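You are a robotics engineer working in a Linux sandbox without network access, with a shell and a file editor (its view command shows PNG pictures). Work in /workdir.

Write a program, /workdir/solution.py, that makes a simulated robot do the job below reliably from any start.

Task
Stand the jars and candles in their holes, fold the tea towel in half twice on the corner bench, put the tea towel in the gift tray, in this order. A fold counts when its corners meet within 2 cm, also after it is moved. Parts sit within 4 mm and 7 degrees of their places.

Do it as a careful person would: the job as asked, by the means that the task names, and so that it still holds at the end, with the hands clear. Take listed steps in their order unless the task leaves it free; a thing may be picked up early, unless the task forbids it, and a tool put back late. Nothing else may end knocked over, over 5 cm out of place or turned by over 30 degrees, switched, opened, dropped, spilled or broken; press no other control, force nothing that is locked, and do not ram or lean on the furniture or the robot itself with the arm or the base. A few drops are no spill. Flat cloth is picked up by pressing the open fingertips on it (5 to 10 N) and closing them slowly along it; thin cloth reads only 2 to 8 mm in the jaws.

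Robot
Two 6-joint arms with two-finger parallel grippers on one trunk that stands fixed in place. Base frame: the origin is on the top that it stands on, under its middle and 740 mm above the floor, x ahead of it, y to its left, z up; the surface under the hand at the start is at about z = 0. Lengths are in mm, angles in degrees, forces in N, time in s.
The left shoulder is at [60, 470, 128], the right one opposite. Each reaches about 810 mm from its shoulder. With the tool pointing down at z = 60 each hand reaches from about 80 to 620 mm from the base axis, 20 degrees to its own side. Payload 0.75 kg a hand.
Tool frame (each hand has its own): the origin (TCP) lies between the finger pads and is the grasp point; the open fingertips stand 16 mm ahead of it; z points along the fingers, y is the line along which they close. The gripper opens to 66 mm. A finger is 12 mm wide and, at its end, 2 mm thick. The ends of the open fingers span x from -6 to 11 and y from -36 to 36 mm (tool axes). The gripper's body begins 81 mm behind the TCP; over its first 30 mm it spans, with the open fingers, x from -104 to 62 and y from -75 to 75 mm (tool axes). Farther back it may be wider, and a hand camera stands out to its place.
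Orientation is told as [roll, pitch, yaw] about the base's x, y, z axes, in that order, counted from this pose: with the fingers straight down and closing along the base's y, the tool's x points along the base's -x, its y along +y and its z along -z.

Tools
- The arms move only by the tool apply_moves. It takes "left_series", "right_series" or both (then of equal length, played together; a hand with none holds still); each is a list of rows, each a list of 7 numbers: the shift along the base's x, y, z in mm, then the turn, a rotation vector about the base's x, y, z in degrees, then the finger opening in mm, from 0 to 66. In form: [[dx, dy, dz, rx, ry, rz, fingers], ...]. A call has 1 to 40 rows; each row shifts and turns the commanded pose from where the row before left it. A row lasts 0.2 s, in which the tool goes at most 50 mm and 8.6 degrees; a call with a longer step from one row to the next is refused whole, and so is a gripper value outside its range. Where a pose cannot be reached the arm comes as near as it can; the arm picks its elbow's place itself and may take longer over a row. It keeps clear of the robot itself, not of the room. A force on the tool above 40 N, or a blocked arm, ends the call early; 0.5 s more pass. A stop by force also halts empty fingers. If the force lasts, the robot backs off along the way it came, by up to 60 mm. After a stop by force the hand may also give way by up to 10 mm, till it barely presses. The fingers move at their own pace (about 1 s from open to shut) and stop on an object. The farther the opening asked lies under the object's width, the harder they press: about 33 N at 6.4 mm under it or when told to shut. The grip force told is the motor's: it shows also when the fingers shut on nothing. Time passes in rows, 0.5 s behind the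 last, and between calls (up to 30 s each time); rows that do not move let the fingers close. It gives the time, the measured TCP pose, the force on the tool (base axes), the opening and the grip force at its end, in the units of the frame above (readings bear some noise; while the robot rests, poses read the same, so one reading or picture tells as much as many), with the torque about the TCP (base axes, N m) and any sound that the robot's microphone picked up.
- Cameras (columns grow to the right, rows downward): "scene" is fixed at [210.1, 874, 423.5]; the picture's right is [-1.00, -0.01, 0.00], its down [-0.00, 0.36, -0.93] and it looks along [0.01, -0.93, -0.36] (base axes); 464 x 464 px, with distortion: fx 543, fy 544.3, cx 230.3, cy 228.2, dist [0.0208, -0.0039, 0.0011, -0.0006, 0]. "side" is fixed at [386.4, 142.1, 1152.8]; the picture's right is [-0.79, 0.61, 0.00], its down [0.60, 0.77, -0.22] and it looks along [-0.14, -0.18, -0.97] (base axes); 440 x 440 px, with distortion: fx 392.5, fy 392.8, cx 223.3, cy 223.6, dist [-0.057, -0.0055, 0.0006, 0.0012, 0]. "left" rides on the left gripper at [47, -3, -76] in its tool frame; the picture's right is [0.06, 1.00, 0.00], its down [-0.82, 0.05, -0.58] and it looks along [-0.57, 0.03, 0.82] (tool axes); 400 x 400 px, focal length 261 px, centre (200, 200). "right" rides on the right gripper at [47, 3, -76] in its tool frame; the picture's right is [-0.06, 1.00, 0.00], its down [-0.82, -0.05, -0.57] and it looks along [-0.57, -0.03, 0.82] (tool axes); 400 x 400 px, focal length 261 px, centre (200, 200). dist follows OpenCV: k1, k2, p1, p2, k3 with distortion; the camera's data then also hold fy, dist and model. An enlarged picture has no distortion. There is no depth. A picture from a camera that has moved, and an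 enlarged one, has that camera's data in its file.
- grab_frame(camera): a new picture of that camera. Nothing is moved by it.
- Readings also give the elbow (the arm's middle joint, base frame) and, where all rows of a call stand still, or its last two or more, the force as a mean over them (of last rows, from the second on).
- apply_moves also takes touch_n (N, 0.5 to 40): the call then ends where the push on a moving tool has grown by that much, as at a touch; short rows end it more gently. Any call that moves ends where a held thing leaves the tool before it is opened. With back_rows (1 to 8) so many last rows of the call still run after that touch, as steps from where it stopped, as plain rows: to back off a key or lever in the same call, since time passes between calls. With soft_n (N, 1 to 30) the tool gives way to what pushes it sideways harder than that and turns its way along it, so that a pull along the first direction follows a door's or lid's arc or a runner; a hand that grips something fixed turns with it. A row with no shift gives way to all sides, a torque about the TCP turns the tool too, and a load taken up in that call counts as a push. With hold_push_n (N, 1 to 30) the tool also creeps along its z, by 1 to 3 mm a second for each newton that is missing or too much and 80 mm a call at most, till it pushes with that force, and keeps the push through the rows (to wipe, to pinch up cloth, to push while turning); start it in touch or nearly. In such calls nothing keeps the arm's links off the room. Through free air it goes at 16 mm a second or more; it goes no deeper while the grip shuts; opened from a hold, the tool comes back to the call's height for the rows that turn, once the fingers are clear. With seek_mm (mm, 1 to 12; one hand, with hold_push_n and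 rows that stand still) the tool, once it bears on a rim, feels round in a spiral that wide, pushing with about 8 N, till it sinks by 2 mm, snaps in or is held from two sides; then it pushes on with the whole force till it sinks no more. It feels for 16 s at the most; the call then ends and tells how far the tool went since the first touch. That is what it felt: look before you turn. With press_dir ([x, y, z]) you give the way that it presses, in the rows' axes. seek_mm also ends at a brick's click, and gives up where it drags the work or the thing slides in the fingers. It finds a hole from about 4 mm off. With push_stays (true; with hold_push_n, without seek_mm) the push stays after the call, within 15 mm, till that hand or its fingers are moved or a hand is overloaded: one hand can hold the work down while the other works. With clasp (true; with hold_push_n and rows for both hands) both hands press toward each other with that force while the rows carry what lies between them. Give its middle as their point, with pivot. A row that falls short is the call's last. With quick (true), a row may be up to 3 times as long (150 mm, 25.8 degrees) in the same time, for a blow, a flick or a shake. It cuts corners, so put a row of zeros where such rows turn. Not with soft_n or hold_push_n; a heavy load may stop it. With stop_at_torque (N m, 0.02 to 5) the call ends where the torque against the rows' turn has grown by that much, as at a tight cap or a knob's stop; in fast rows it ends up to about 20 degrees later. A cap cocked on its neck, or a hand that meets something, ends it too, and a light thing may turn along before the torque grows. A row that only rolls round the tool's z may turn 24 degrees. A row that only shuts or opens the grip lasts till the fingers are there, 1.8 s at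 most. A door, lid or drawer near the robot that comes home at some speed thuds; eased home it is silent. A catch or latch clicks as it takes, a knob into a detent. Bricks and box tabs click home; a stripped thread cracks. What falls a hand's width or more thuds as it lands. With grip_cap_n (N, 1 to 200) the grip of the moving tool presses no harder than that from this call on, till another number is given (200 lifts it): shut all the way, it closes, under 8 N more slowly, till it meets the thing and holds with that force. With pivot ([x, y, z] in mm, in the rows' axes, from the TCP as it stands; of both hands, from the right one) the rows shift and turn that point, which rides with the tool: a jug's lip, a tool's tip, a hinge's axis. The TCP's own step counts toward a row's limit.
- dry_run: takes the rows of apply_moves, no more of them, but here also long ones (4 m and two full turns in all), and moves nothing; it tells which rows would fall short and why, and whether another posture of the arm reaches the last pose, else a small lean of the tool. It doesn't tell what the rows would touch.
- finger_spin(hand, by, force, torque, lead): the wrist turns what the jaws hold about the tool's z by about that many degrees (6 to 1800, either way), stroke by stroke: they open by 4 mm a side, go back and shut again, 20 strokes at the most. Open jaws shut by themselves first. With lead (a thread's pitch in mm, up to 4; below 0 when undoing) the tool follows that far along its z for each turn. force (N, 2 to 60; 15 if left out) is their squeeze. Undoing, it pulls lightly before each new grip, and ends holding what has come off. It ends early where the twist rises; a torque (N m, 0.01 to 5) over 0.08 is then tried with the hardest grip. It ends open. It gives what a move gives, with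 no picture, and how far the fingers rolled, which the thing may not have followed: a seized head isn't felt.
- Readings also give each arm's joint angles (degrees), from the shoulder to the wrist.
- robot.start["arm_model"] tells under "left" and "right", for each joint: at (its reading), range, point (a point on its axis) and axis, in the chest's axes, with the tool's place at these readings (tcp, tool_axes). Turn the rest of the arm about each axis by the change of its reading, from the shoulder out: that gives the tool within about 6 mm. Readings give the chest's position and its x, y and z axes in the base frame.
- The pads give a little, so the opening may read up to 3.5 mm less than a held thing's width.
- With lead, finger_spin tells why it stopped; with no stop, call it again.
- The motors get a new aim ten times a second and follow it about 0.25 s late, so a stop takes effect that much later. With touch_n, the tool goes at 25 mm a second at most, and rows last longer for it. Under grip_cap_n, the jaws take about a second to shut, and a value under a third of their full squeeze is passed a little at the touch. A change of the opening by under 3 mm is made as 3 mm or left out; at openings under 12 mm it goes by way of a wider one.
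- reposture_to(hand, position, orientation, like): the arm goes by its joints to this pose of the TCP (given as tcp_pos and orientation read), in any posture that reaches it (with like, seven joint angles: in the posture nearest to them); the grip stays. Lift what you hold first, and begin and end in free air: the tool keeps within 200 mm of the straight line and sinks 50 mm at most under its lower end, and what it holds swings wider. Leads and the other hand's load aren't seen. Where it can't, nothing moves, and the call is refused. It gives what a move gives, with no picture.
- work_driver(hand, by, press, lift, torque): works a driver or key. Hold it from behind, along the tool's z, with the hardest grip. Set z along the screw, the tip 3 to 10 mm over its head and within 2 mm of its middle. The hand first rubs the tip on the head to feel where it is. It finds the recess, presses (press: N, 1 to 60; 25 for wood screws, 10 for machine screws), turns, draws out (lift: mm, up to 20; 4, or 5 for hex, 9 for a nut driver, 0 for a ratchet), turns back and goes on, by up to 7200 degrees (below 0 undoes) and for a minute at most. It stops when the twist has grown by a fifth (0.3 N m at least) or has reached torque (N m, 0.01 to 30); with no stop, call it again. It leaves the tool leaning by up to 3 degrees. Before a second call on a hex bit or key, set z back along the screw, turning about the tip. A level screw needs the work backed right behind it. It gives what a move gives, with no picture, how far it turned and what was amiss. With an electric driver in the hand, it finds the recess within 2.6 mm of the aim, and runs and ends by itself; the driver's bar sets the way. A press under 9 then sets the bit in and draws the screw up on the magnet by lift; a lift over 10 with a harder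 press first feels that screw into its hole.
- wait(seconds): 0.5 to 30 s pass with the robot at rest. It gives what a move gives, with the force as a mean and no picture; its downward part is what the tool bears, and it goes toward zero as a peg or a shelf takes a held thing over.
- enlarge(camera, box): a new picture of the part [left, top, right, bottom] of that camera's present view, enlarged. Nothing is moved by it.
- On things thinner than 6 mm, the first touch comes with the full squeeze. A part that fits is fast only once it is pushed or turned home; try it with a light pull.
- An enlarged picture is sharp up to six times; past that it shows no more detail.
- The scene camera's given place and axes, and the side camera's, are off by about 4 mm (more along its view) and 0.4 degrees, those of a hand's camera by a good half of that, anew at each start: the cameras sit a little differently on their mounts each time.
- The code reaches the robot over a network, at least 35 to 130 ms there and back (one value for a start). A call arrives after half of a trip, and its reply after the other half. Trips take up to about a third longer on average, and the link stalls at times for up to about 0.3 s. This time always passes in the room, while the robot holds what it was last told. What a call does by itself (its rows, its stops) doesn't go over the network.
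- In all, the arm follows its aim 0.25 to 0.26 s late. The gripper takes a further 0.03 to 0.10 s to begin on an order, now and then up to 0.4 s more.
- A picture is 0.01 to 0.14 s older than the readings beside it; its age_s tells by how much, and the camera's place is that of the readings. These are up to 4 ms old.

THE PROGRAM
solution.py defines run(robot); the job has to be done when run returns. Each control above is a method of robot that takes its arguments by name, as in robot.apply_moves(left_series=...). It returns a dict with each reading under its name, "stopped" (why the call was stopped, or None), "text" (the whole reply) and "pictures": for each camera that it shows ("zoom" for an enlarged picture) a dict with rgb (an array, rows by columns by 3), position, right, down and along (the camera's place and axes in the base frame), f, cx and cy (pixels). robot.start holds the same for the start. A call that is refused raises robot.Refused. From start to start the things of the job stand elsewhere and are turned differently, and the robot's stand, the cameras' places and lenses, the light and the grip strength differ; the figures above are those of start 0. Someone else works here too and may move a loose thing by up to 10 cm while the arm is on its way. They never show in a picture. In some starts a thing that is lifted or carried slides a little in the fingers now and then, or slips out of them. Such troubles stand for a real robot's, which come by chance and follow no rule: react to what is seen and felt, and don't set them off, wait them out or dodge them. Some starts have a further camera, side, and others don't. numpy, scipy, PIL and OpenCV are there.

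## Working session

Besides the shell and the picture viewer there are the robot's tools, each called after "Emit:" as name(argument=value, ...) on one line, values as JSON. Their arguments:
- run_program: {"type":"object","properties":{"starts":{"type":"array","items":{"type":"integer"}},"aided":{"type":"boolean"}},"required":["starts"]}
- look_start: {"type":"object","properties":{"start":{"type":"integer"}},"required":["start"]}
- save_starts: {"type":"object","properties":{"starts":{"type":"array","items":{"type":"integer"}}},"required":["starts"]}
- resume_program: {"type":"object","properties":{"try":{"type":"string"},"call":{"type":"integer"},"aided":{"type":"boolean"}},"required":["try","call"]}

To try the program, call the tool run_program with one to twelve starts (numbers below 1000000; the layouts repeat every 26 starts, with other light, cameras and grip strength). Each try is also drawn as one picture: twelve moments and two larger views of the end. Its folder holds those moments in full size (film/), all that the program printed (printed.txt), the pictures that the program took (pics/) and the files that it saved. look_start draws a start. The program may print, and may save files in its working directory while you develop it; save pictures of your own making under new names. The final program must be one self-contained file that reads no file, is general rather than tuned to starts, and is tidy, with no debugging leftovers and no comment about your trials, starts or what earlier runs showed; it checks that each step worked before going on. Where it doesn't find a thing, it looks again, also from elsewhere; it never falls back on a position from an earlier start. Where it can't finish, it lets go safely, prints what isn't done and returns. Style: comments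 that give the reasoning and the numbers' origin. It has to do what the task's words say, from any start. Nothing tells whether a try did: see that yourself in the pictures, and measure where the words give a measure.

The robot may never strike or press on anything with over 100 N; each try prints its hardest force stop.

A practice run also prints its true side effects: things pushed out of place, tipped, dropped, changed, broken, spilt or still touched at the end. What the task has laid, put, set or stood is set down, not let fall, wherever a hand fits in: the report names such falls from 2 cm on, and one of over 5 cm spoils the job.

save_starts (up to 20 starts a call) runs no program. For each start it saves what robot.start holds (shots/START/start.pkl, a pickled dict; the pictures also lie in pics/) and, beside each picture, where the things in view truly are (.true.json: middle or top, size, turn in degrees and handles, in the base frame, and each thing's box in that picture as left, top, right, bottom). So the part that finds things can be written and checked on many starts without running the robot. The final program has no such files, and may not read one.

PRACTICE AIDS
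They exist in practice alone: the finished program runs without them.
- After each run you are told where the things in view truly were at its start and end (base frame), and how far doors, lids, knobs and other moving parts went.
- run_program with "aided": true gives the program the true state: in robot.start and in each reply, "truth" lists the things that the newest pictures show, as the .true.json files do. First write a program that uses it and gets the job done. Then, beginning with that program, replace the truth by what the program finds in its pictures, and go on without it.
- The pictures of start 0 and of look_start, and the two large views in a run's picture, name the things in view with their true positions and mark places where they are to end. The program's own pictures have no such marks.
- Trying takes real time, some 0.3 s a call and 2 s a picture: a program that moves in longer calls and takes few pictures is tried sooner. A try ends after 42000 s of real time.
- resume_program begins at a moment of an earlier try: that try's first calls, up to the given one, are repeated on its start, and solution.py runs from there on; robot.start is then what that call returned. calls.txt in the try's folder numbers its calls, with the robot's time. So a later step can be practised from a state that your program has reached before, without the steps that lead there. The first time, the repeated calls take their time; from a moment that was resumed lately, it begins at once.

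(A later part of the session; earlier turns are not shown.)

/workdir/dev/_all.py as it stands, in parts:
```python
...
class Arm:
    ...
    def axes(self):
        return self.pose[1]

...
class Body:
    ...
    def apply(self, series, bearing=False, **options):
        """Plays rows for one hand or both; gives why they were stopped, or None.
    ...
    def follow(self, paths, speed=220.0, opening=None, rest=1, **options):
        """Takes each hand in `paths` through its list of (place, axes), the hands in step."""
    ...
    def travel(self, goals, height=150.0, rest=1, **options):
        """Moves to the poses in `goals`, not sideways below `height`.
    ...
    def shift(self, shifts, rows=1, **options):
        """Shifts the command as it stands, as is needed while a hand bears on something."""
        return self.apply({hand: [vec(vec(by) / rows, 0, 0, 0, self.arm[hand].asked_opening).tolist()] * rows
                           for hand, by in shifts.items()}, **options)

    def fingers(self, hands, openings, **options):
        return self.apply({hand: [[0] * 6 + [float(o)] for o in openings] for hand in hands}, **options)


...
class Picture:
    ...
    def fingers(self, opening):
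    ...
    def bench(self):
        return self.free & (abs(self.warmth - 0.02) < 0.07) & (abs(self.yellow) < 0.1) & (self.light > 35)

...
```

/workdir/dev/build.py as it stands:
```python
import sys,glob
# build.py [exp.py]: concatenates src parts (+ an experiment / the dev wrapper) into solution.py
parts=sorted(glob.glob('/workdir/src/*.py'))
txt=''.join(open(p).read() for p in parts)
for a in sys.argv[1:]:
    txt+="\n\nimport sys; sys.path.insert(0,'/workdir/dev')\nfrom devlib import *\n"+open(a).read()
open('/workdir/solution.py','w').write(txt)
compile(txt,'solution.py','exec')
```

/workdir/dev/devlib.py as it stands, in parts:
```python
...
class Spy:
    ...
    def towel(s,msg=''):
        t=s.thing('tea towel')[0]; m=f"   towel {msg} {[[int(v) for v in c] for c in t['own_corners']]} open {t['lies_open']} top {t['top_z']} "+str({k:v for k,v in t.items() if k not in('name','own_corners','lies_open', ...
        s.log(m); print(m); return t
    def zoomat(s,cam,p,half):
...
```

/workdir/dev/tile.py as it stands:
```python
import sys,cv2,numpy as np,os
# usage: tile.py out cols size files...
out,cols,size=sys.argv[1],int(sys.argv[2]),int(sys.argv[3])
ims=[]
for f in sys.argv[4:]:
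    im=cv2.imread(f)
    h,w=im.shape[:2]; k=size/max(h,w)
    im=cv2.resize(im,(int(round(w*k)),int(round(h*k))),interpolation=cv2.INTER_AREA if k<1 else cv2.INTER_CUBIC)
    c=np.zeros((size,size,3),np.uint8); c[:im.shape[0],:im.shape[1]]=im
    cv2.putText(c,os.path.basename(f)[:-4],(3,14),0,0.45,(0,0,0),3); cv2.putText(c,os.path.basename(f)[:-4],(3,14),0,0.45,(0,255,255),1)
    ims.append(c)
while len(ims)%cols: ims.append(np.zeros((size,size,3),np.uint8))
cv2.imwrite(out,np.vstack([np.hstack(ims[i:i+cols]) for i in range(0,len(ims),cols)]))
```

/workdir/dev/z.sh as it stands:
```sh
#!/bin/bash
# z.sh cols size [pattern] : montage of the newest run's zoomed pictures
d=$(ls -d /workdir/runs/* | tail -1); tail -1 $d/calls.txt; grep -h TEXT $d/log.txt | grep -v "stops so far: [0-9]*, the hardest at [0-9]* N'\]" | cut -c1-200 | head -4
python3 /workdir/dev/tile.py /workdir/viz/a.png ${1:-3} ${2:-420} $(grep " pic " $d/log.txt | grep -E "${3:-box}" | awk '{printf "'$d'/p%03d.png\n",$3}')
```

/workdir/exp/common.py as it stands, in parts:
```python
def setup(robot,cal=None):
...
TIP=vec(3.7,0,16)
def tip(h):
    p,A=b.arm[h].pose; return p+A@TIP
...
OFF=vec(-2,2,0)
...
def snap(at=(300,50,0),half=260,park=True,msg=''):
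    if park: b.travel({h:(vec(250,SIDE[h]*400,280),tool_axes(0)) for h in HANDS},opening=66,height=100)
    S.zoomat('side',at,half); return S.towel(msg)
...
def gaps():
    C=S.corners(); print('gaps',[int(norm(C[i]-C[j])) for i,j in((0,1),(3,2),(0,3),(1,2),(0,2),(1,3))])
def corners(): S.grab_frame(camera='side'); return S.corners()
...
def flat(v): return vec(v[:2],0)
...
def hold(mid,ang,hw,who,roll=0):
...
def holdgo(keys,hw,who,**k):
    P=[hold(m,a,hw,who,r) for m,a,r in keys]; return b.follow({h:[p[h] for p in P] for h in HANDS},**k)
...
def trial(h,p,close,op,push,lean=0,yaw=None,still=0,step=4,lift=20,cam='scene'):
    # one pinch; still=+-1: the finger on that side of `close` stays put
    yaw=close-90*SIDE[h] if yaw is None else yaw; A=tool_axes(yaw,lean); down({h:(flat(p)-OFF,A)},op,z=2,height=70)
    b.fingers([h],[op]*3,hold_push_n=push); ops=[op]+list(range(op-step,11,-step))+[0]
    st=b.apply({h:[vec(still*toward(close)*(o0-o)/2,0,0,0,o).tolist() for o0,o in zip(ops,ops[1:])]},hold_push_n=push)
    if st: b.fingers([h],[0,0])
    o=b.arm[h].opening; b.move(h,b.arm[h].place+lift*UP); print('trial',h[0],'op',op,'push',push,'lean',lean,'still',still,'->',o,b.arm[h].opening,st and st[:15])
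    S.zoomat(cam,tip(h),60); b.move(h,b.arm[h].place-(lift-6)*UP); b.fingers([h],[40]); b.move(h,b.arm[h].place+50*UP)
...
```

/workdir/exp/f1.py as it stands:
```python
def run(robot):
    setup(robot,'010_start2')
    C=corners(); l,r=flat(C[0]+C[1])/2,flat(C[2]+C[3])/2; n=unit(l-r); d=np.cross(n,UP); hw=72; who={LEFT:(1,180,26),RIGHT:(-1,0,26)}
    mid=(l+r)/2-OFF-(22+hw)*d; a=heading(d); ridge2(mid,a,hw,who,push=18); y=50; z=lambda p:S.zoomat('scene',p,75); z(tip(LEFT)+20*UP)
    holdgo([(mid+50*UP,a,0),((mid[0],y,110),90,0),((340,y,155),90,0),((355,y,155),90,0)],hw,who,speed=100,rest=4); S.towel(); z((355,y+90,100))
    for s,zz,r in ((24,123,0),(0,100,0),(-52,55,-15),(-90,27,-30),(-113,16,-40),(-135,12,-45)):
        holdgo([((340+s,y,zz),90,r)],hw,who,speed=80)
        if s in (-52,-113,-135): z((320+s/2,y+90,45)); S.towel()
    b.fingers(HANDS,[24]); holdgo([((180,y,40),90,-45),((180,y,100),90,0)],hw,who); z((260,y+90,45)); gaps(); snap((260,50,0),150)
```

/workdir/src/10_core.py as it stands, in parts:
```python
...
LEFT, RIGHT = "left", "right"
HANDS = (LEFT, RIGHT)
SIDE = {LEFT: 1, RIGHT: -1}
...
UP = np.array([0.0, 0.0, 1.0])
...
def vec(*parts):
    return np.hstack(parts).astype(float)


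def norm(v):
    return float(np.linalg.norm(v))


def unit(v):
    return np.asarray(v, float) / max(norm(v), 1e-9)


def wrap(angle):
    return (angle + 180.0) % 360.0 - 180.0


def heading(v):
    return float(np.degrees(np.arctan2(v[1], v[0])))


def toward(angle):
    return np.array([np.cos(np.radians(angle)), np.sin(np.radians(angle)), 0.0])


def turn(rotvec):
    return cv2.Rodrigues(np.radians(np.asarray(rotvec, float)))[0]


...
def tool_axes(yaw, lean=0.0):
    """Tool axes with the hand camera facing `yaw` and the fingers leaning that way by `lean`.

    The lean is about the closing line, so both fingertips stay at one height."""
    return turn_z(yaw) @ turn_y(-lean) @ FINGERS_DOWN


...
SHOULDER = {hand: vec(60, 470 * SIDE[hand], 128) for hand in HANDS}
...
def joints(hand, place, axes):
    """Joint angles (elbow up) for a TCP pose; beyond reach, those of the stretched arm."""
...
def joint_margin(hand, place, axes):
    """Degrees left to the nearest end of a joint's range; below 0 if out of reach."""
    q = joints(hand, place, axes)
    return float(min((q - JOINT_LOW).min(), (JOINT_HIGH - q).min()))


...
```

View /workdir/viz/a.png

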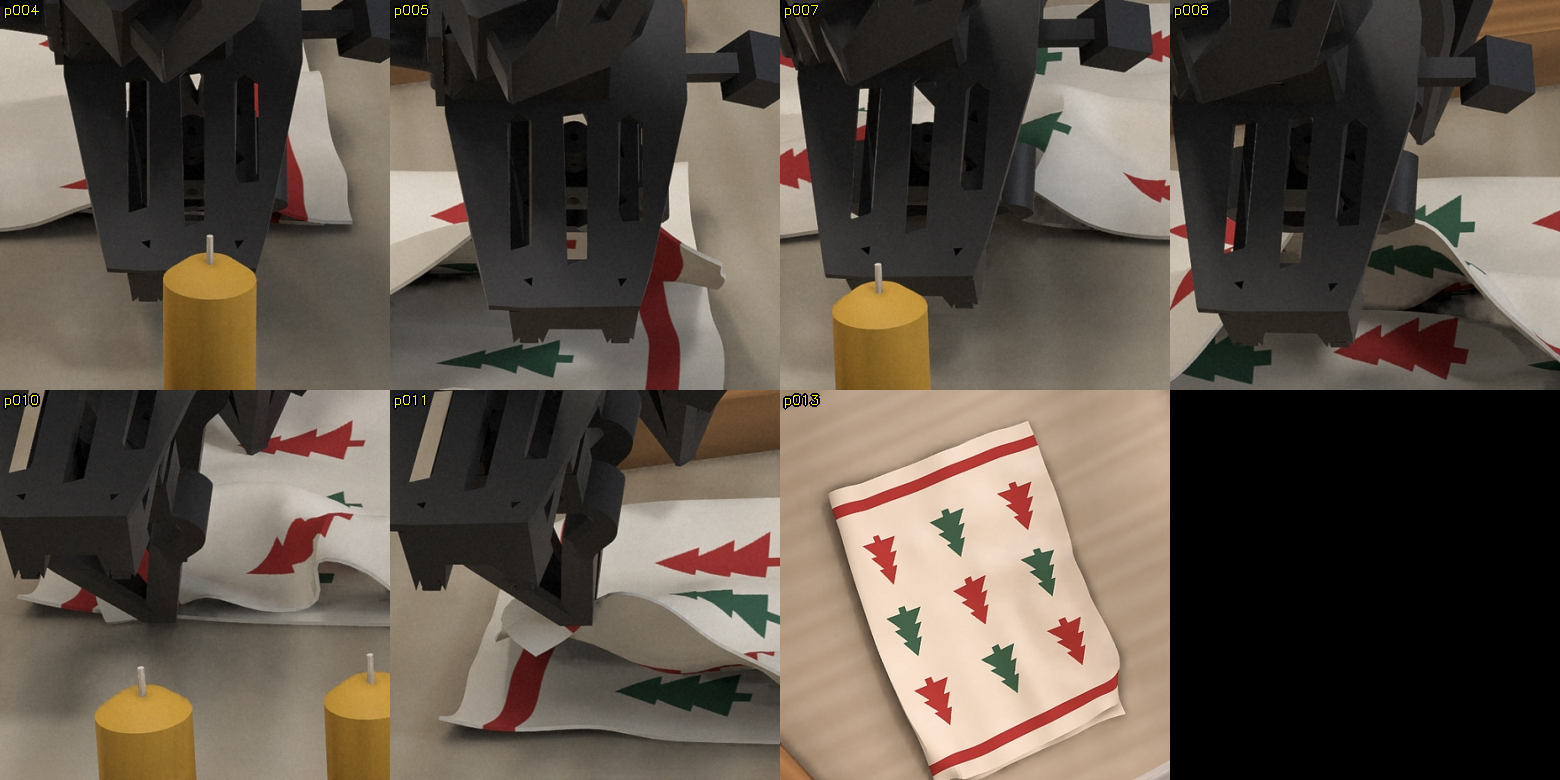

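```bash
cd /workdir && cat > exp/f2.py <<'EOF'
def run(robot):
    setup(robot,'010_start2')
    C=corners(); l,r=flat(C[0]+C[1])/2,flat(C[2]+C[3])/2; n=unit(l-r); d=np.cross(n,UP); a=heading(n)
    if d[1]<0: d=-d
    for t,op,push,ins in ((.5,44,29,25),(.25,64,29,25),(.75,64,18,25),(.5,64,4,25)):
        C=corners(); l,r=flat(C[0]+C[1])/2,flat(C[2]+C[3])/2
        trial(LEFT,l+t*(r-l)-ins*d,a,op,push,0,yaw=heading(-d),lift=50)
    snap((300,50,0),170)
EOF
python3 dev/build.py exp/common.py exp/f2.py
```

```text
(no output)
```

Emit:
resume_program(try="runs/056_start2", call=197, aided=true)

```text
start 2: the program ran to its end; ended at 342 s after 50 calls; force stops 0; side effects: none; picture: runs/061_start2/film.png
truly, at the start (base frame, mm): gift tray middle [317.0, -305.0, 12.0], turned -74.0 degrees; jam jar middle [256.0, 394.0, 33.0], turned -90.0 degrees; jam jar middle [330.0, 394.0, 33.0], turned -90.0 degrees; jam jar middle [404.0, 394.0, 33.0], turned -90.0 degrees; beeswax candle middle [256.0, 326.0, 41.0], turned -90.0 degrees; beeswax candle middle [352.0, 326.0, 41.0], turned -94.0 degrees; beeswax candle middle [404.0, 326.0, 41.0], turned -90.0 degrees; tea towel middle [339.0, 25.0, 21.0], its own corners [[338.0, 142.0, 2.0], [279.0, 7.0, 2.0], [370.0, -80.0, 1.0], [404.0, 107.0, 1.0]], 23% lying open; corner bench top [300.0, 28.0, 0.0], turned -90.0 degrees; gift tray top [262.0, -320.0, 6.0], turned -74.0 degrees; plywood goods board middle [330.0, 362.0, 5.0], turned -90.0 degrees
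truly, at the end (base frame, mm): gift tray middle [317.0, -305.0, 12.0], turned -74.0 degrees; jam jar middle [256.0, 394.0, 33.0], turned -90.0 degrees; jam jar middle [330.0, 394.0, 33.0], turned -90.0 degrees; jam jar middle [404.0, 394.0, 33.0], turned -90.0 degrees; beeswax candle middle [256.0, 326.0, 41.0], turned -90.0 degrees; beeswax candle middle [352.0, 326.0, 41.0], turned -94.0 degrees; beeswax candle middle [404.0, 326.0, 41.0], turned -90.0 degrees; tea towel middle [313.0, 63.0, 8.0], its own corners [[245.0, 172.0, 1.0], [262.0, 150.0, 1.0], [436.0, 152.0, 8.0], [389.0, 136.0, 16.0]], 41% lying open; corner bench top [300.0, 28.0, 0.0], turned -90.0 degrees; gift tray top [262.0, -320.0, 6.0], turned -74.0 degrees; plywood goods board middle [330.0, 362.0, 5.0], turned -90.0 degrees; green t-shirt middle [379.0, 560.0, 35.0], its own corners (two of the hem, then the upper outer ends) [[281.0, 538.0, 2.0], [371.0, 525.0, 1.0], [450.0, 489.0, 1.0], [344.0, 658.0, 1.0]], the middle of its top edge [476.0, 599.0, 8.0], 22% lying open
trial l op 44 push 29 lean 0 still 0 -> 2.3 2.1 None
trial l op 64 push 29 lean 0 still 0 -> 8.6 3.9 stopped in row 
trial l op 64 push 18 lean 0 still 0 -> 7.0 3.4 None
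trial l op 64 push 4 lean 0 still 0 -> 4.2 3.9 None
   towel  [[245, 172, 1], [262, 150, 1], [436, 152, 8], [389, 136, 16]] open 0.41 top 42.0
```

```bash
cd /workdir && dev/z.sh 5 310
```

```text
247 341.5 s enlarge
   TEXT ["left hand out of reach, approached as far as the arm can: row 1 (row 1: the arm can't take that pose from this posture; short by 0.0 mm and 3.0 degrees)"]
   TEXT ['stopped in row 5 (left hand): the held thing left the tool; the commanded pose is now the measured one']
```

View /workdir/viz/a.png

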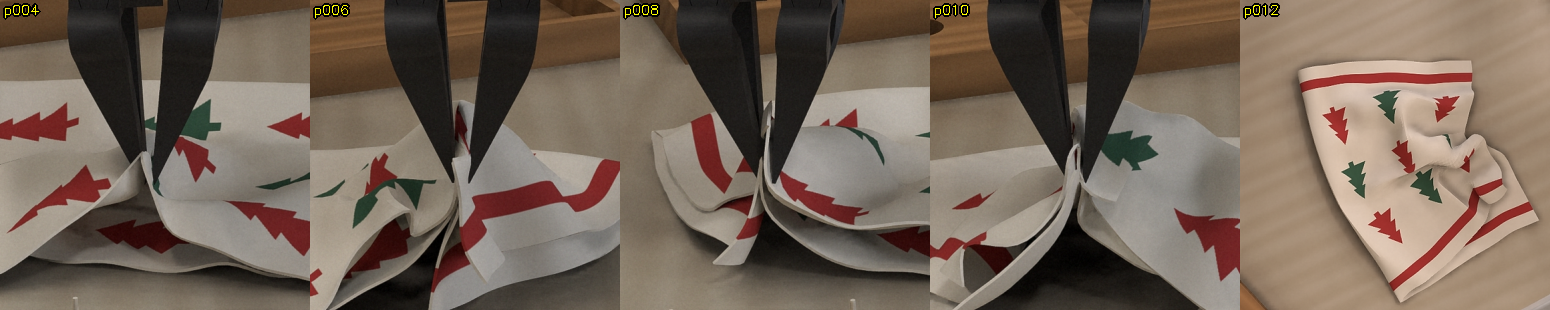

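```bash
cd /workdir
sed -i 's/ridge2(mid,a,hw,who,push=18)/ridge2(mid,a,hw,who,op=64,push=8)/' exp/f1.py && python3 dev/build.py exp/common.py exp/f1.py
```

```text
(no output)
```

Emit:
resume_program(try="runs/056_start2", call=197, aided=true)

```text
start 2: the program ran to its end; ended at 307 s after 26 calls; force stops 0; side effects: none; picture: runs/062_start2/film.png
truly, at the start (base frame, mm): gift tray middle [317.0, -305.0, 12.0], turned -74.0 degrees; jam jar middle [256.0, 394.0, 33.0], turned -90.0 degrees; jam jar middle [330.0, 394.0, 33.0], turned -90.0 degrees; jam jar middle [404.0, 394.0, 33.0], turned -90.0 degrees; beeswax candle middle [256.0, 326.0, 41.0], turned -90.0 degrees; beeswax candle middle [352.0, 326.0, 41.0], turned -94.0 degrees; beeswax candle middle [404.0, 326.0, 41.0], turned -90.0 degrees; tea towel middle [339.0, 25.0, 21.0], its own corners [[338.0, 142.0, 2.0], [279.0, 7.0, 2.0], [370.0, -80.0, 1.0], [404.0, 107.0, 1.0]], 23% lying open; corner bench top [300.0, 28.0, 0.0], turned -90.0 degrees; gift tray top [262.0, -320.0, 6.0], turned -74.0 degrees; plywood goods board middle [330.0, 362.0, 5.0], turned -90.0 degrees
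truly, at the end (base frame, mm): gift tray middle [317.0, -305.0, 12.0], turned -74.0 degrees; jam jar middle [256.0, 394.0, 33.0], turned -90.0 degrees; jam jar middle [330.0, 394.0, 33.0], turned -90.0 degrees; jam jar middle [404.0, 394.0, 33.0], turned -90.0 degrees; beeswax candle middle [256.0, 326.0, 41.0], turned -90.0 degrees; beeswax candle middle [352.0, 326.0, 41.0], turned -94.0 degrees; beeswax candle middle [404.0, 326.0, 41.0], turned -90.0 degrees; tea towel middle [273.0, 41.0, 10.0], its own corners [[330.0, 133.0, 1.0], [288.0, 69.0, 1.0], [378.0, 78.0, 7.0], [311.0, 156.0, 1.0]], 29% lying open; corner bench top [300.0, 28.0, 0.0], turned -90.0 degrees; gift tray top [262.0, -320.0, 6.0], turned -74.0 degrees; plywood goods board middle [330.0, 362.0, 5.0], turned -90.0 degrees; green t-shirt middle [379.0, 560.0, 35.0], its own corners (two of the hem, then the upper outer ends) [[281.0, 538.0, 2.0], [371.0, 525.0, 1.0], [450.0, 489.0, 1.0], [344.0, 658.0, 1.0]], the middle of its top edge [476.0, 599.0, 8.0], 22% lying open
clear 12 clear 12 clear 12 ridge 10.4 3.6 None
clear 12 clear 12 clear 12 clear 12    towel  [[350, 136, 32], [297, 73, 1], [356, 100, 4], [355, 144, 54]] open 0.12 top 170.0 
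clear 12 clear 12 clear 12    towel  [[355, 135, 1], [293, 70, 1], [358, 102, 1], [363, 136, 1]] open 0.2 top 77.0 
clear 12 clear 12    towel  [[348, 132, 1], [289, 69, 1], [359, 102, 4], [328, 146, 1]] open 0.26 top 45.0 
clear 12    towel  [[330, 133, 1], [287, 69, 1], [378, 78, 7], [311, 156, 1]] open 0.27 top 44.0 
clear 4 clear 12 gaps [76, 103, 29, 90, 73, 89]
   towel  [[330, 133, 1], [288, 69, 1], [378, 78, 7], [311, 156, 1]] open 0.29 top 42.0
```

```bash
cd /workdir && dev/z.sh 4 390
```

```text
223 306.9 s enlarge
```

View /workdir/viz/a.png

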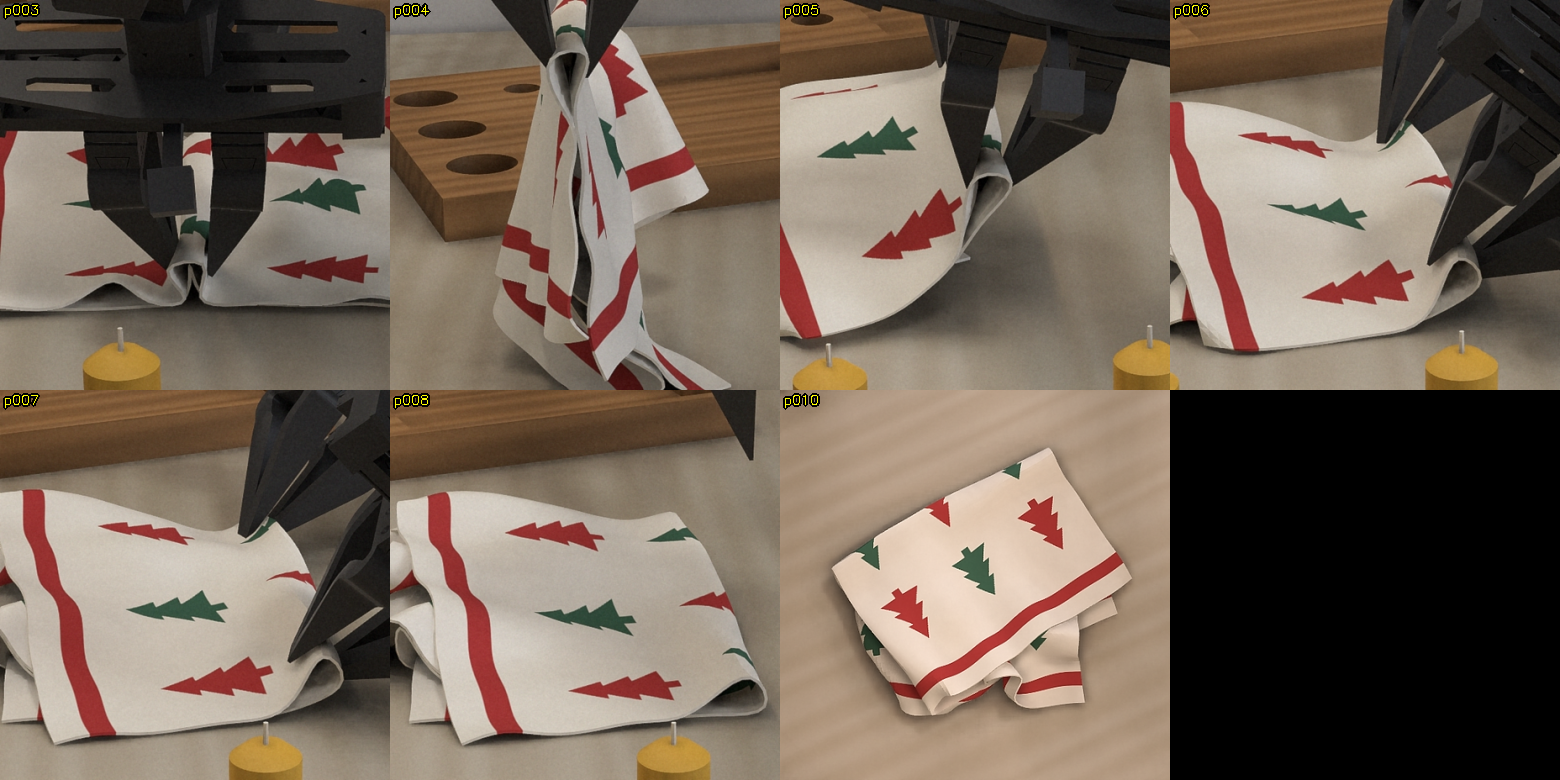

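```bash
cd /workdir && cat >> exp/common.py <<'EOF'
def sweep2(edge,ang,hw,who,into,op=40,ins=22,push=6,dz=1.5):
    # both hands: outer finger sweeps the edge up against the inner one. edge = middle point on the edge
    mid=flat(edge)-OFF+into*(ins-op/2); r=np.degrees(dz/op)*np.sign(into@toward(ang+90))
    P=hold(mid+60*UP,ang,hw,who); b.travel({h:(P[h][0]+vec(0,SIDE[h]*130,40),P[h][1]) for h in who},opening=op,height=100); b.follow({h:[P[h]] for h in who})
    holdgo([(mid+18*UP,ang,r)],hw,who,speed=100); holdgo([(mid+1*UP,ang,r)],hw,who,speed=40,bearing=True)
    hs=list(who); b.fingers(hs,[op]*3,hold_push_n=push); ops=[op]+list(range(op-4,11,-4))+[0]
    st=b.apply({h:[vec(into*(o0-o)/2,0,0,0,o).tolist() for o0,o in zip(ops,ops[1:])] for h in hs},hold_push_n=push)
    if st: b.fingers(hs,[0,0])
    print('sweep',[(b.arm[h].opening,tip(h)) for h in hs],st and st[:20])
EOF
cat > exp/f3.py <<'EOF'
def run(robot):
    setup(robot,'010_start2')
    C=corners(); near,far=flat(C[0]),flat(C[3]); n=unit(far-near); d=np.cross(UP,n); hw=83; who={LEFT:(1,0,0),RIGHT:(-1,0,0)}; a=heading(d); print(C,n,d)
    sweep2(near-(14+hw)*d,a,hw,who,n); z=lambda p:S.zoomat('scene',p,100); z(tip(LEFT)+20*UP)
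    m=(near+far)/2-(14+hw)*d-OFF
    for s,zz,r in ((-90,45,-10),(-45,85,-5),(0,100,0),(45,88,10),(85,52,20),(108,14,30)):
        holdgo([(m+s*n+zz*UP,a,r)],hw,who,speed=100)
        if s in (-45,0,45,108): z(m+90*d+50*UP); S.towel()
    b.fingers(HANDS,[30]); holdgo([(m+135*n+16*UP,a,30),(m+150*n+70*UP,a,0)],hw,who,speed=60); z(m+90*d+50*UP); gaps(); snap(m+40*n,170)
EOF
python3 dev/build.py exp/common.py exp/f3.py
```

```text
(no output)
```

Emit:
resume_program(try="runs/056_start2", call=197, aided=true)

```text
start 2: the program ran to its end; ended at 296 s after 25 calls; force stops 0; side effects: none; picture: runs/063_start2/film.png
truly, at the start (base frame, mm): gift tray middle [317.0, -305.0, 12.0], turned -74.0 degrees; jam jar middle [256.0, 394.0, 33.0], turned -90.0 degrees; jam jar middle [330.0, 394.0, 33.0], turned -90.0 degrees; jam jar middle [404.0, 394.0, 33.0], turned -90.0 degrees; beeswax candle middle [256.0, 326.0, 41.0], turned -90.0 degrees; beeswax candle middle [352.0, 326.0, 41.0], turned -94.0 degrees; beeswax candle middle [404.0, 326.0, 41.0], turned -90.0 degrees; tea towel middle [339.0, 25.0, 21.0], its own corners [[338.0, 142.0, 2.0], [279.0, 7.0, 2.0], [370.0, -80.0, 1.0], [404.0, 107.0, 1.0]], 23% lying open; corner bench top [300.0, 28.0, 0.0], turned -90.0 degrees; gift tray top [262.0, -320.0, 6.0], turned -74.0 degrees; plywood goods board middle [330.0, 362.0, 5.0], turned -90.0 degrees
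truly, at the end (base frame, mm): gift tray middle [317.0, -305.0, 12.0], turned -74.0 degrees; jam jar middle [256.0, 394.0, 33.0], turned -90.0 degrees; jam jar middle [330.0, 394.0, 33.0], turned -90.0 degrees; jam jar middle [404.0, 394.0, 33.0], turned -90.0 degrees; beeswax candle middle [256.0, 326.0, 41.0], turned -90.0 degrees; beeswax candle middle [352.0, 326.0, 41.0], turned -94.0 degrees; beeswax candle middle [404.0, 326.0, 41.0], turned -90.0 degrees; tea towel middle [372.0, 36.0, 7.0], its own corners [[462.0, 120.0, 7.0], [274.0, 55.0, 1.0], [450.0, 119.0, 5.0], [442.0, 132.0, 1.0]], 28% lying open; corner bench top [300.0, 28.0, 0.0], turned -90.0 degrees; gift tray top [262.0, -320.0, 6.0], turned -74.0 degrees; plywood goods board middle [330.0, 362.0, 5.0], turned -90.0 degrees; green t-shirt middle [379.0, 560.0, 35.0], its own corners (two of the hem, then the upper outer ends) [[281.0, 538.0, 2.0], [371.0, 525.0, 1.0], [450.0, 489.0, 1.0], [344.0, 658.0, 1.0]], the middle of its top edge [476.0, 599.0, 8.0], 22% lying open
[[187. 161.   3.]
 [191. 155.   1.]
 [455. 113.   4.]
 [452. 122.   1.]] [ 1.  -0.1  0. ] [ 0.1  1.  -0. ]
clear -9 clear -9 clear -9 sweep [(9.6, array([205.6, 141.2,   1.7])), (7.0, array([177.1, -22. ,   4.8]))] None
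clear -9 clear -9    towel  [[281, 142, 95], [184, 103, 1], [450, 116, 5], [443, 129, 1]] open 0.4 top 97.0 
clear -9    towel  [[325, 134, 109], [206, 70, 1], [450, 116, 5], [443, 129, 1]] open 0.35 top 111.0 
clear -9    towel  [[369, 127, 98], [230, 56, 1], [450, 116, 5], [443, 129, 1]] open 0.31 top 100.0 
clear -9 roll l 27 roll r 24 clear -8    towel  [[438, 117, 24], [274, 64, 1], [450, 117, 5], [443, 129, 1]] open 0.27 top 40.0 
roll l 18 roll r 18 clear -9 clear -9 gaps [199, 15, 24, 187, 12, 184]
   towel  [[462, 120, 7], [274, 55, 1], [450, 119, 5], [442, 132, 1]] open 0.28 top 41.0
```

```bash
cd /workdir && dev/z.sh 4 390
```

```text
222 296.3 s enlarge
```

View /workdir/viz/a.png

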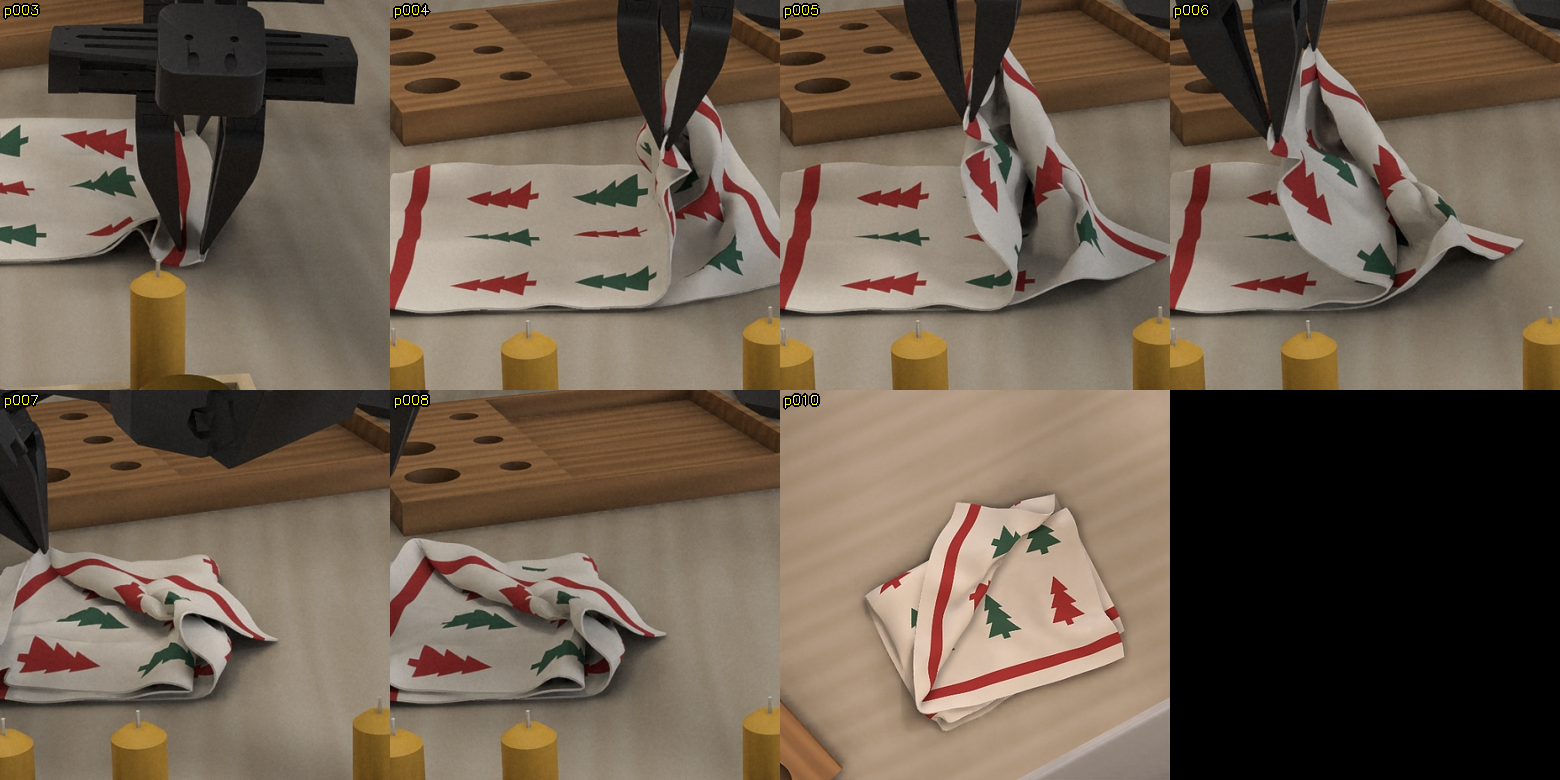

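```bash
cd /workdir
cat >> exp/common.py <<'EOF'
def hold1(h,p,trav,roll,yaw,lean=0):
    for dr in sorted(range(-60,61,3),key=abs):
        A=turn((roll+dr)*np.cross(UP,trav))@tool_axes(yaw,lean); out=(vec(p)-A@TIP,A)
        if joint_margin(h,*out)>2: break
    if dr: print('roll',roll+dr,end=' ')
    return out
def sweep1(h,edge,into,op=40,ins=22,push=6,dz=1.5,z=1):
    mid=flat(edge)-OFF+into*(ins-op/2); r=-np.degrees(dz/op); yaw=max((heading(into)+90,heading(into)-90),key=lambda y:joint_margin(h,mid,tool_axes(y))-.01*abs(wrap(y-heading(mid-SHOULDER[h]))))
    b.travel({h:hold1(h,mid+60*UP,into,r,yaw)},opening=op,height=100); b.follow({h:[hold1(h,mid+18*UP,into,r,yaw)]},speed=100); b.follow({h:[hold1(h,mid+z*UP,into,r,yaw)]},speed=40,bearing=True)
    b.fingers([h],[op]*3,hold_push_n=push); ops=[op]+list(range(op-4,11,-4))+[0]
    st=b.apply({h:[vec(into*(o0-o)/2,0,0,0,o).tolist() for o0,o in zip(ops,ops[1:])]},hold_push_n=push)
    if st: b.fingers([h],[0,0])
    print('sweep',b.arm[h].opening,tip(h),st and st[:20]); return yaw
EOF
cat > exp/f4.py <<'EOF'
def run(robot):
    setup(robot,'010_start2')
    C=corners(); p0,p1=flat(C[1]),flat(C[0]+C[2]+C[3])/3; n=unit(p1-p0); m=(p0+p1)/2-OFF; r=norm(p1-p0)/2-26; h=LEFT
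    yaw=sweep1(h,p0,n,op=36,ins=28); z=lambda p:S.zoomat('scene',p,100); z(tip(LEFT)+20*UP)
    for s,zz,ro in ((-.8,.6,-10),(-.4,1.,-5),(0,1.1,0),(.45,1.0,10),(.8,.65,20),(1,.25,30)):
        b.follow({h:[hold1(h,m+r*(s*n+zz*UP),n,ro,yaw)]},speed=100)
        if s in (-.4,0,.45,1): z(m+50*UP); S.towel()
    b.fingers([h],[30]); b.follow({h:[hold1(h,m+(r+25)*n+18*UP,n,20,yaw),hold1(h,m+(r+40)*n+70*UP,n,0,yaw)]},speed=60); z(m+50*UP); gaps(); snap(m,170)
EOF
python3 dev/build.py exp/common.py exp/f4.py
```

```text
(no output)
```

Emit:
resume_program(try="runs/063_start2", call=222, aided=true)

```text
start 2: the program ran to its end; ended at 322 s after 24 calls; force stops 0; side effects: none; picture: runs/064_start2/film.png
truly, at the start (base frame, mm): gift tray middle [317.0, -305.0, 12.0], turned -74.0 degrees; jam jar middle [256.0, 394.0, 33.0], turned -90.0 degrees; jam jar middle [330.0, 394.0, 33.0], turned -90.0 degrees; jam jar middle [404.0, 394.0, 33.0], turned -90.0 degrees; beeswax candle middle [256.0, 326.0, 41.0], turned -90.0 degrees; beeswax candle middle [352.0, 326.0, 41.0], turned -94.0 degrees; beeswax candle middle [404.0, 326.0, 41.0], turned -90.0 degrees; tea towel middle [339.0, 25.0, 21.0], its own corners [[338.0, 142.0, 2.0], [279.0, 7.0, 2.0], [370.0, -80.0, 1.0], [404.0, 107.0, 1.0]], 23% lying open; corner bench top [300.0, 28.0, 0.0], turned -90.0 degrees; gift tray top [262.0, -320.0, 6.0], turned -74.0 degrees; plywood goods board middle [330.0, 362.0, 5.0], turned -90.0 degrees
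truly, at the end (base frame, mm): gift tray middle [317.0, -305.0, 12.0], turned -74.0 degrees; jam jar middle [256.0, 394.0, 33.0], turned -90.0 degrees; jam jar middle [330.0, 394.0, 33.0], turned -90.0 degrees; jam jar middle [404.0, 394.0, 33.0], turned -90.0 degrees; beeswax candle middle [256.0, 326.0, 41.0], turned -90.0 degrees; beeswax candle middle [352.0, 326.0, 41.0], turned -94.0 degrees; beeswax candle middle [404.0, 326.0, 41.0], turned -90.0 degrees; tea towel middle [385.0, 42.0, 5.0], its own corners [[469.0, 121.0, 8.0], [431.0, 118.0, 25.0], [458.0, 121.0, 4.0], [450.0, 134.0, 1.0]], 26% lying open; corner bench top [300.0, 28.0, 0.0], turned -90.0 degrees; gift tray top [262.0, -320.0, 6.0], turned -74.0 degrees; plywood goods board middle [330.0, 362.0, 5.0], turned -90.0 degrees; green t-shirt middle [379.0, 560.0, 35.0], its own corners (two of the hem, then the upper outer ends) [[281.0, 538.0, 2.0], [371.0, 525.0, 1.0], [450.0, 489.0, 1.0], [344.0, 658.0, 1.0]], the middle of its top edge [476.0, 599.0, 8.0], 22% lying open
sweep 2.1 [297.8  63.    1. ] None
   towel  [[468, 121, 7], [340, 79, 68], [457, 121, 4], [449, 134, 1]] open 0.28 top 81.0 
   towel  [[468, 121, 7], [367, 91, 75], [457, 121, 4], [449, 134, 1]] open 0.27 top 89.0 
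   towel  [[468, 121, 7], [395, 101, 70], [457, 121, 5], [449, 134, 1]] open 0.26 top 83.0 
   towel  [[469, 121, 6], [433, 115, 21], [458, 121, 4], [449, 134, 1]] open 0.25 top 35.0 
gaps [41, 15, 24, 34, 11, 34]
   towel  [[469, 121, 8], [431, 118, 25], [458, 121, 4], [450, 134, 1]] open 0.26 top 26.0
```

```bash
cd /workdir && dev/z.sh 4 390
```

```text
246 322.1 s enlarge
```

View /workdir/viz/a.png

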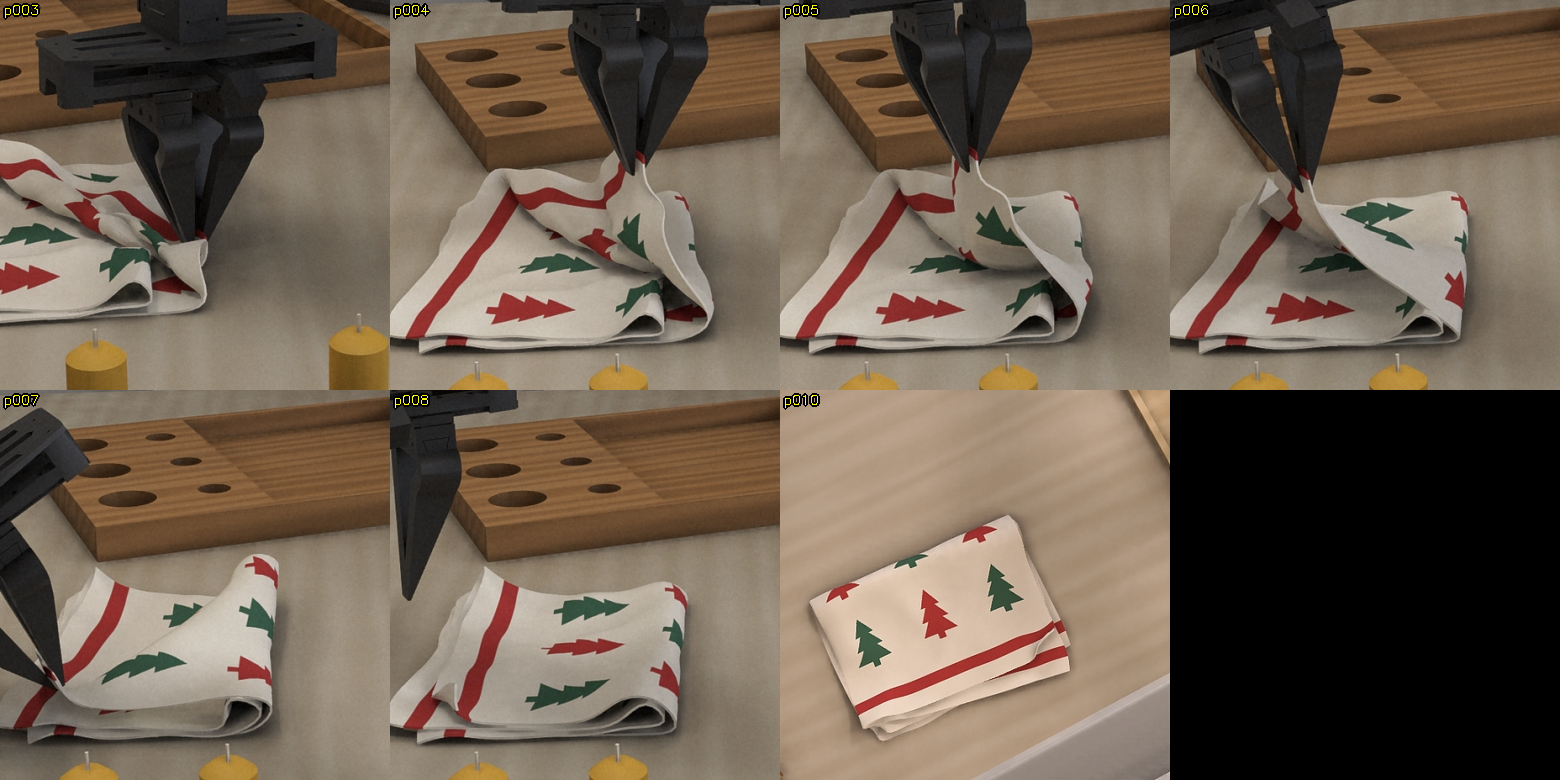

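```bash
cd /workdir
cat >> exp/common.py <<'EOF'
def spade(head,elev,spin):
    # fingers point toward `head`, down by elev; spin 0: tool x level, to the left of head
    f=toward(head); z=np.cos(np.radians(elev))*f-np.sin(np.radians(elev))*UP; x=np.cross(UP,f); return turn(z*spin)@np.c_[x,np.cross(z,x),z]
def flap(p0,p1,d,along=19,depth=8,op=44,over=0,z=None):
    h=LEFT; n0=np.cross(d,UP); hd=heading(-d); A=spade(hd,45,0); low=vec(TIP[0],-np.sign(A[2,1])*(op/2+2),16)
    g=p0-OFF+along*n0-depth*d; P=lambda back,zz:(g+back*d+zz*UP-A@low,A)
    b.travel({h:P(55,50)},opening=op,height=100); b.follow({h:[P(55,12)]},speed=100); b.follow({h:[P(55,-1)]},speed=40,bearing=True)
    b.fingers([h],[op]*2,hold_push_n=2,press_dir=[0,0,-1]); b.shift({h:flat(P(0,0)[0]-b.arm[h].place)},rows=8,hold_push_n=2,press_dir=[0,0,-1]); z(g)
    y=A[:,1]*np.sign(A[2,1]); b.follow({h:[(g+5*UP-A@low,A)]},speed=60,rest=0)
    b.apply({h:[vec(-y*op/8,0,0,0,op*k/4).tolist() for k in (3,2,1,0)]+[[0]*7]}); print('scoop',b.arm[h].opening,tip(h)); z(g)
    c=corners()[1]; ct=b.arm[h].axes.T@(c-OFF-b.arm[h].place); print('corner in tool',ct); ct=vec(TIP[0]-along,0,8)
    n=unit(p1-p0); m=(p0+p1)/2-OFF; r=norm(p1-p0)/2; path=[]
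    sg=np.sign(np.cross(A[:,2],-A[:,0])[2])
    for t in np.linspace(0,1,9)[1:]:
        B=spade(hd+59*t,45,sg*180*t); q=m+(-np.cos(np.pi*t)*r+over*t)*n+(.95*r*np.sin(np.pi*t)+12+8*t)*UP; path.append((q-B@ct,B))
        if joint_margin(h,*path[-1])<0: print('margin',t,joints(h,*path[-1]))
    b.follow({h:path[:4]},speed=100); z(m+50*UP); b.follow({h:path[4:]},speed=100); z(m+50*UP); S.towel()
    b.fingers([h],[24]); B=path[-1][1]; f=unit(flat(B[:,2])); b.follow({h:[(b.arm[h].place-35*f+8*UP,B),(b.arm[h].place-45*f+70*UP,B)]},speed=60); z(m+50*UP)
EOF
cat > exp/f4.py <<'EOF'
def run(robot):
    setup(robot,'010_start2')
    C=corners(); p0,p1=flat(C[1]),flat(C[0]+C[2]+C[3])/3; z=lambda p:S.zoomat('scene',p,100)
    flap(p0,p1,unit(vec(.12,1,0)),z=z); gaps(); snap((380,50,0),170)
EOF
python3 dev/build.py exp/common.py exp/f4.py
```

```text
(no output)
```

Emit:
resume_program(try="runs/063_start2", call=222, aided=true)

```text
start 2: the program ran to its end; ended at 323 s after 22 calls; force stops 0; side effects: none; picture: runs/065_start2/film.png
truly, at the start (base frame, mm): gift tray middle [317.0, -305.0, 12.0], turned -74.0 degrees; jam jar middle [256.0, 394.0, 33.0], turned -90.0 degrees; jam jar middle [330.0, 394.0, 33.0], turned -90.0 degrees; jam jar middle [404.0, 394.0, 33.0], turned -90.0 degrees; beeswax candle middle [256.0, 326.0, 41.0], turned -90.0 degrees; beeswax candle middle [352.0, 326.0, 41.0], turned -94.0 degrees; beeswax candle middle [404.0, 326.0, 41.0], turned -90.0 degrees; tea towel middle [339.0, 25.0, 21.0], its own corners [[338.0, 142.0, 2.0], [279.0, 7.0, 2.0], [370.0, -80.0, 1.0], [404.0, 107.0, 1.0]], 23% lying open; corner bench top [300.0, 28.0, 0.0], turned -90.0 degrees; gift tray top [262.0, -320.0, 6.0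], turned -74.0 degrees; plywood goods board middle [330.0, 362.0, 5.0], turned -90.0 degrees
truly, at the end (base frame, mm): gift tray middle [317.0, -305.0, 12.0], turned -74.0 degrees; jam jar middle [256.0, 394.0, 33.0], turned -90.0 degrees; jam jar middle [330.0, 394.0, 33.0], turned -90.0 degrees; jam jar middle [404.0, 394.0, 33.0], turned -90.0 degrees; beeswax candle middle [256.0, 326.0, 41.0], turned -90.0 degrees; beeswax candle middle [352.0, 326.0, 41.0], turned -94.0 degrees; beeswax candle middle [404.0, 326.0, 41.0], turned -90.0 degrees; tea towel middle [377.0, 11.0, 6.0], its own corners [[443.0, 117.0, 7.0], [267.0, -7.0, 1.0], [432.0, 114.0, 4.0], [420.0, 124.0, 1.0]], 30% lying open; corner bench top [300.0, 28.0, 0.0], turned -90.0 degrees; gift tray top [262.0, -320.0, 6.0], turned -74.0 degrees; plywood goods board middle [330.0, 362.0, 5.0], turned -90.0 degrees; green t-shirt middle [379.0, 560.0, 35.0], its own corners (two of the hem, then the upper outer ends) [[281.0, 538.0, 2.0], [371.0, 525.0, 1.0], [450.0, 489.0, 1.0], [344.0, 658.0, 1.0]], the middle of its top edge [476.0, 599.0, 8.0], 22% lying open
scoop 0.0 [294.7  35.4  17.1]
corner in tool [-16.6  21.9  60.7]
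margin 0.125 [  48.2   15.7  118.8   74.1   29.  -171.3]
margin 0.75 [ 42.4  12.6 115.9  45.8  10.   -7.6]
margin 0.875 [ 43.2  17.4 114.4  23.9   3.5  42.2]
margin 1.0 [  45.3   22.6  113.1  -95.     5.3 -169.8]
   towel  [[443, 117, 7], [267, -7, 1], [432, 114, 4], [420, 124, 1]] open 0.3 top 35.0 
gaps [215, 15, 24, 204, 11, 201]
   towel  [[443, 117, 7], [267, -7, 1], [432, 114, 4], [420, 124, 1]] open 0.3 top 35.0
```

```bash
cd /workdir && dev/z.sh 3 450
```

```text
244 323.4 s enlarge
   TEXT ['left hand out of reach, approached as far as the arm can: row 3 (row 3: joint 6 at its end (1 is at the shoulder); short by 4.0 mm and 4.0 degrees)']
   TEXT ['left hand out of reach, approached as far as the arm can: row 1 (row 1: joint 6 at its end (1 is at the shoulder); short by 3.0 mm and 4.0 degrees)']
   TEXT ['left hand out of reach, approached as far as the arm can: row 18 (row 18: joint 6 at its end (1 is at the shoulder); short by 4.0 mm and 8.0 degrees)']
```

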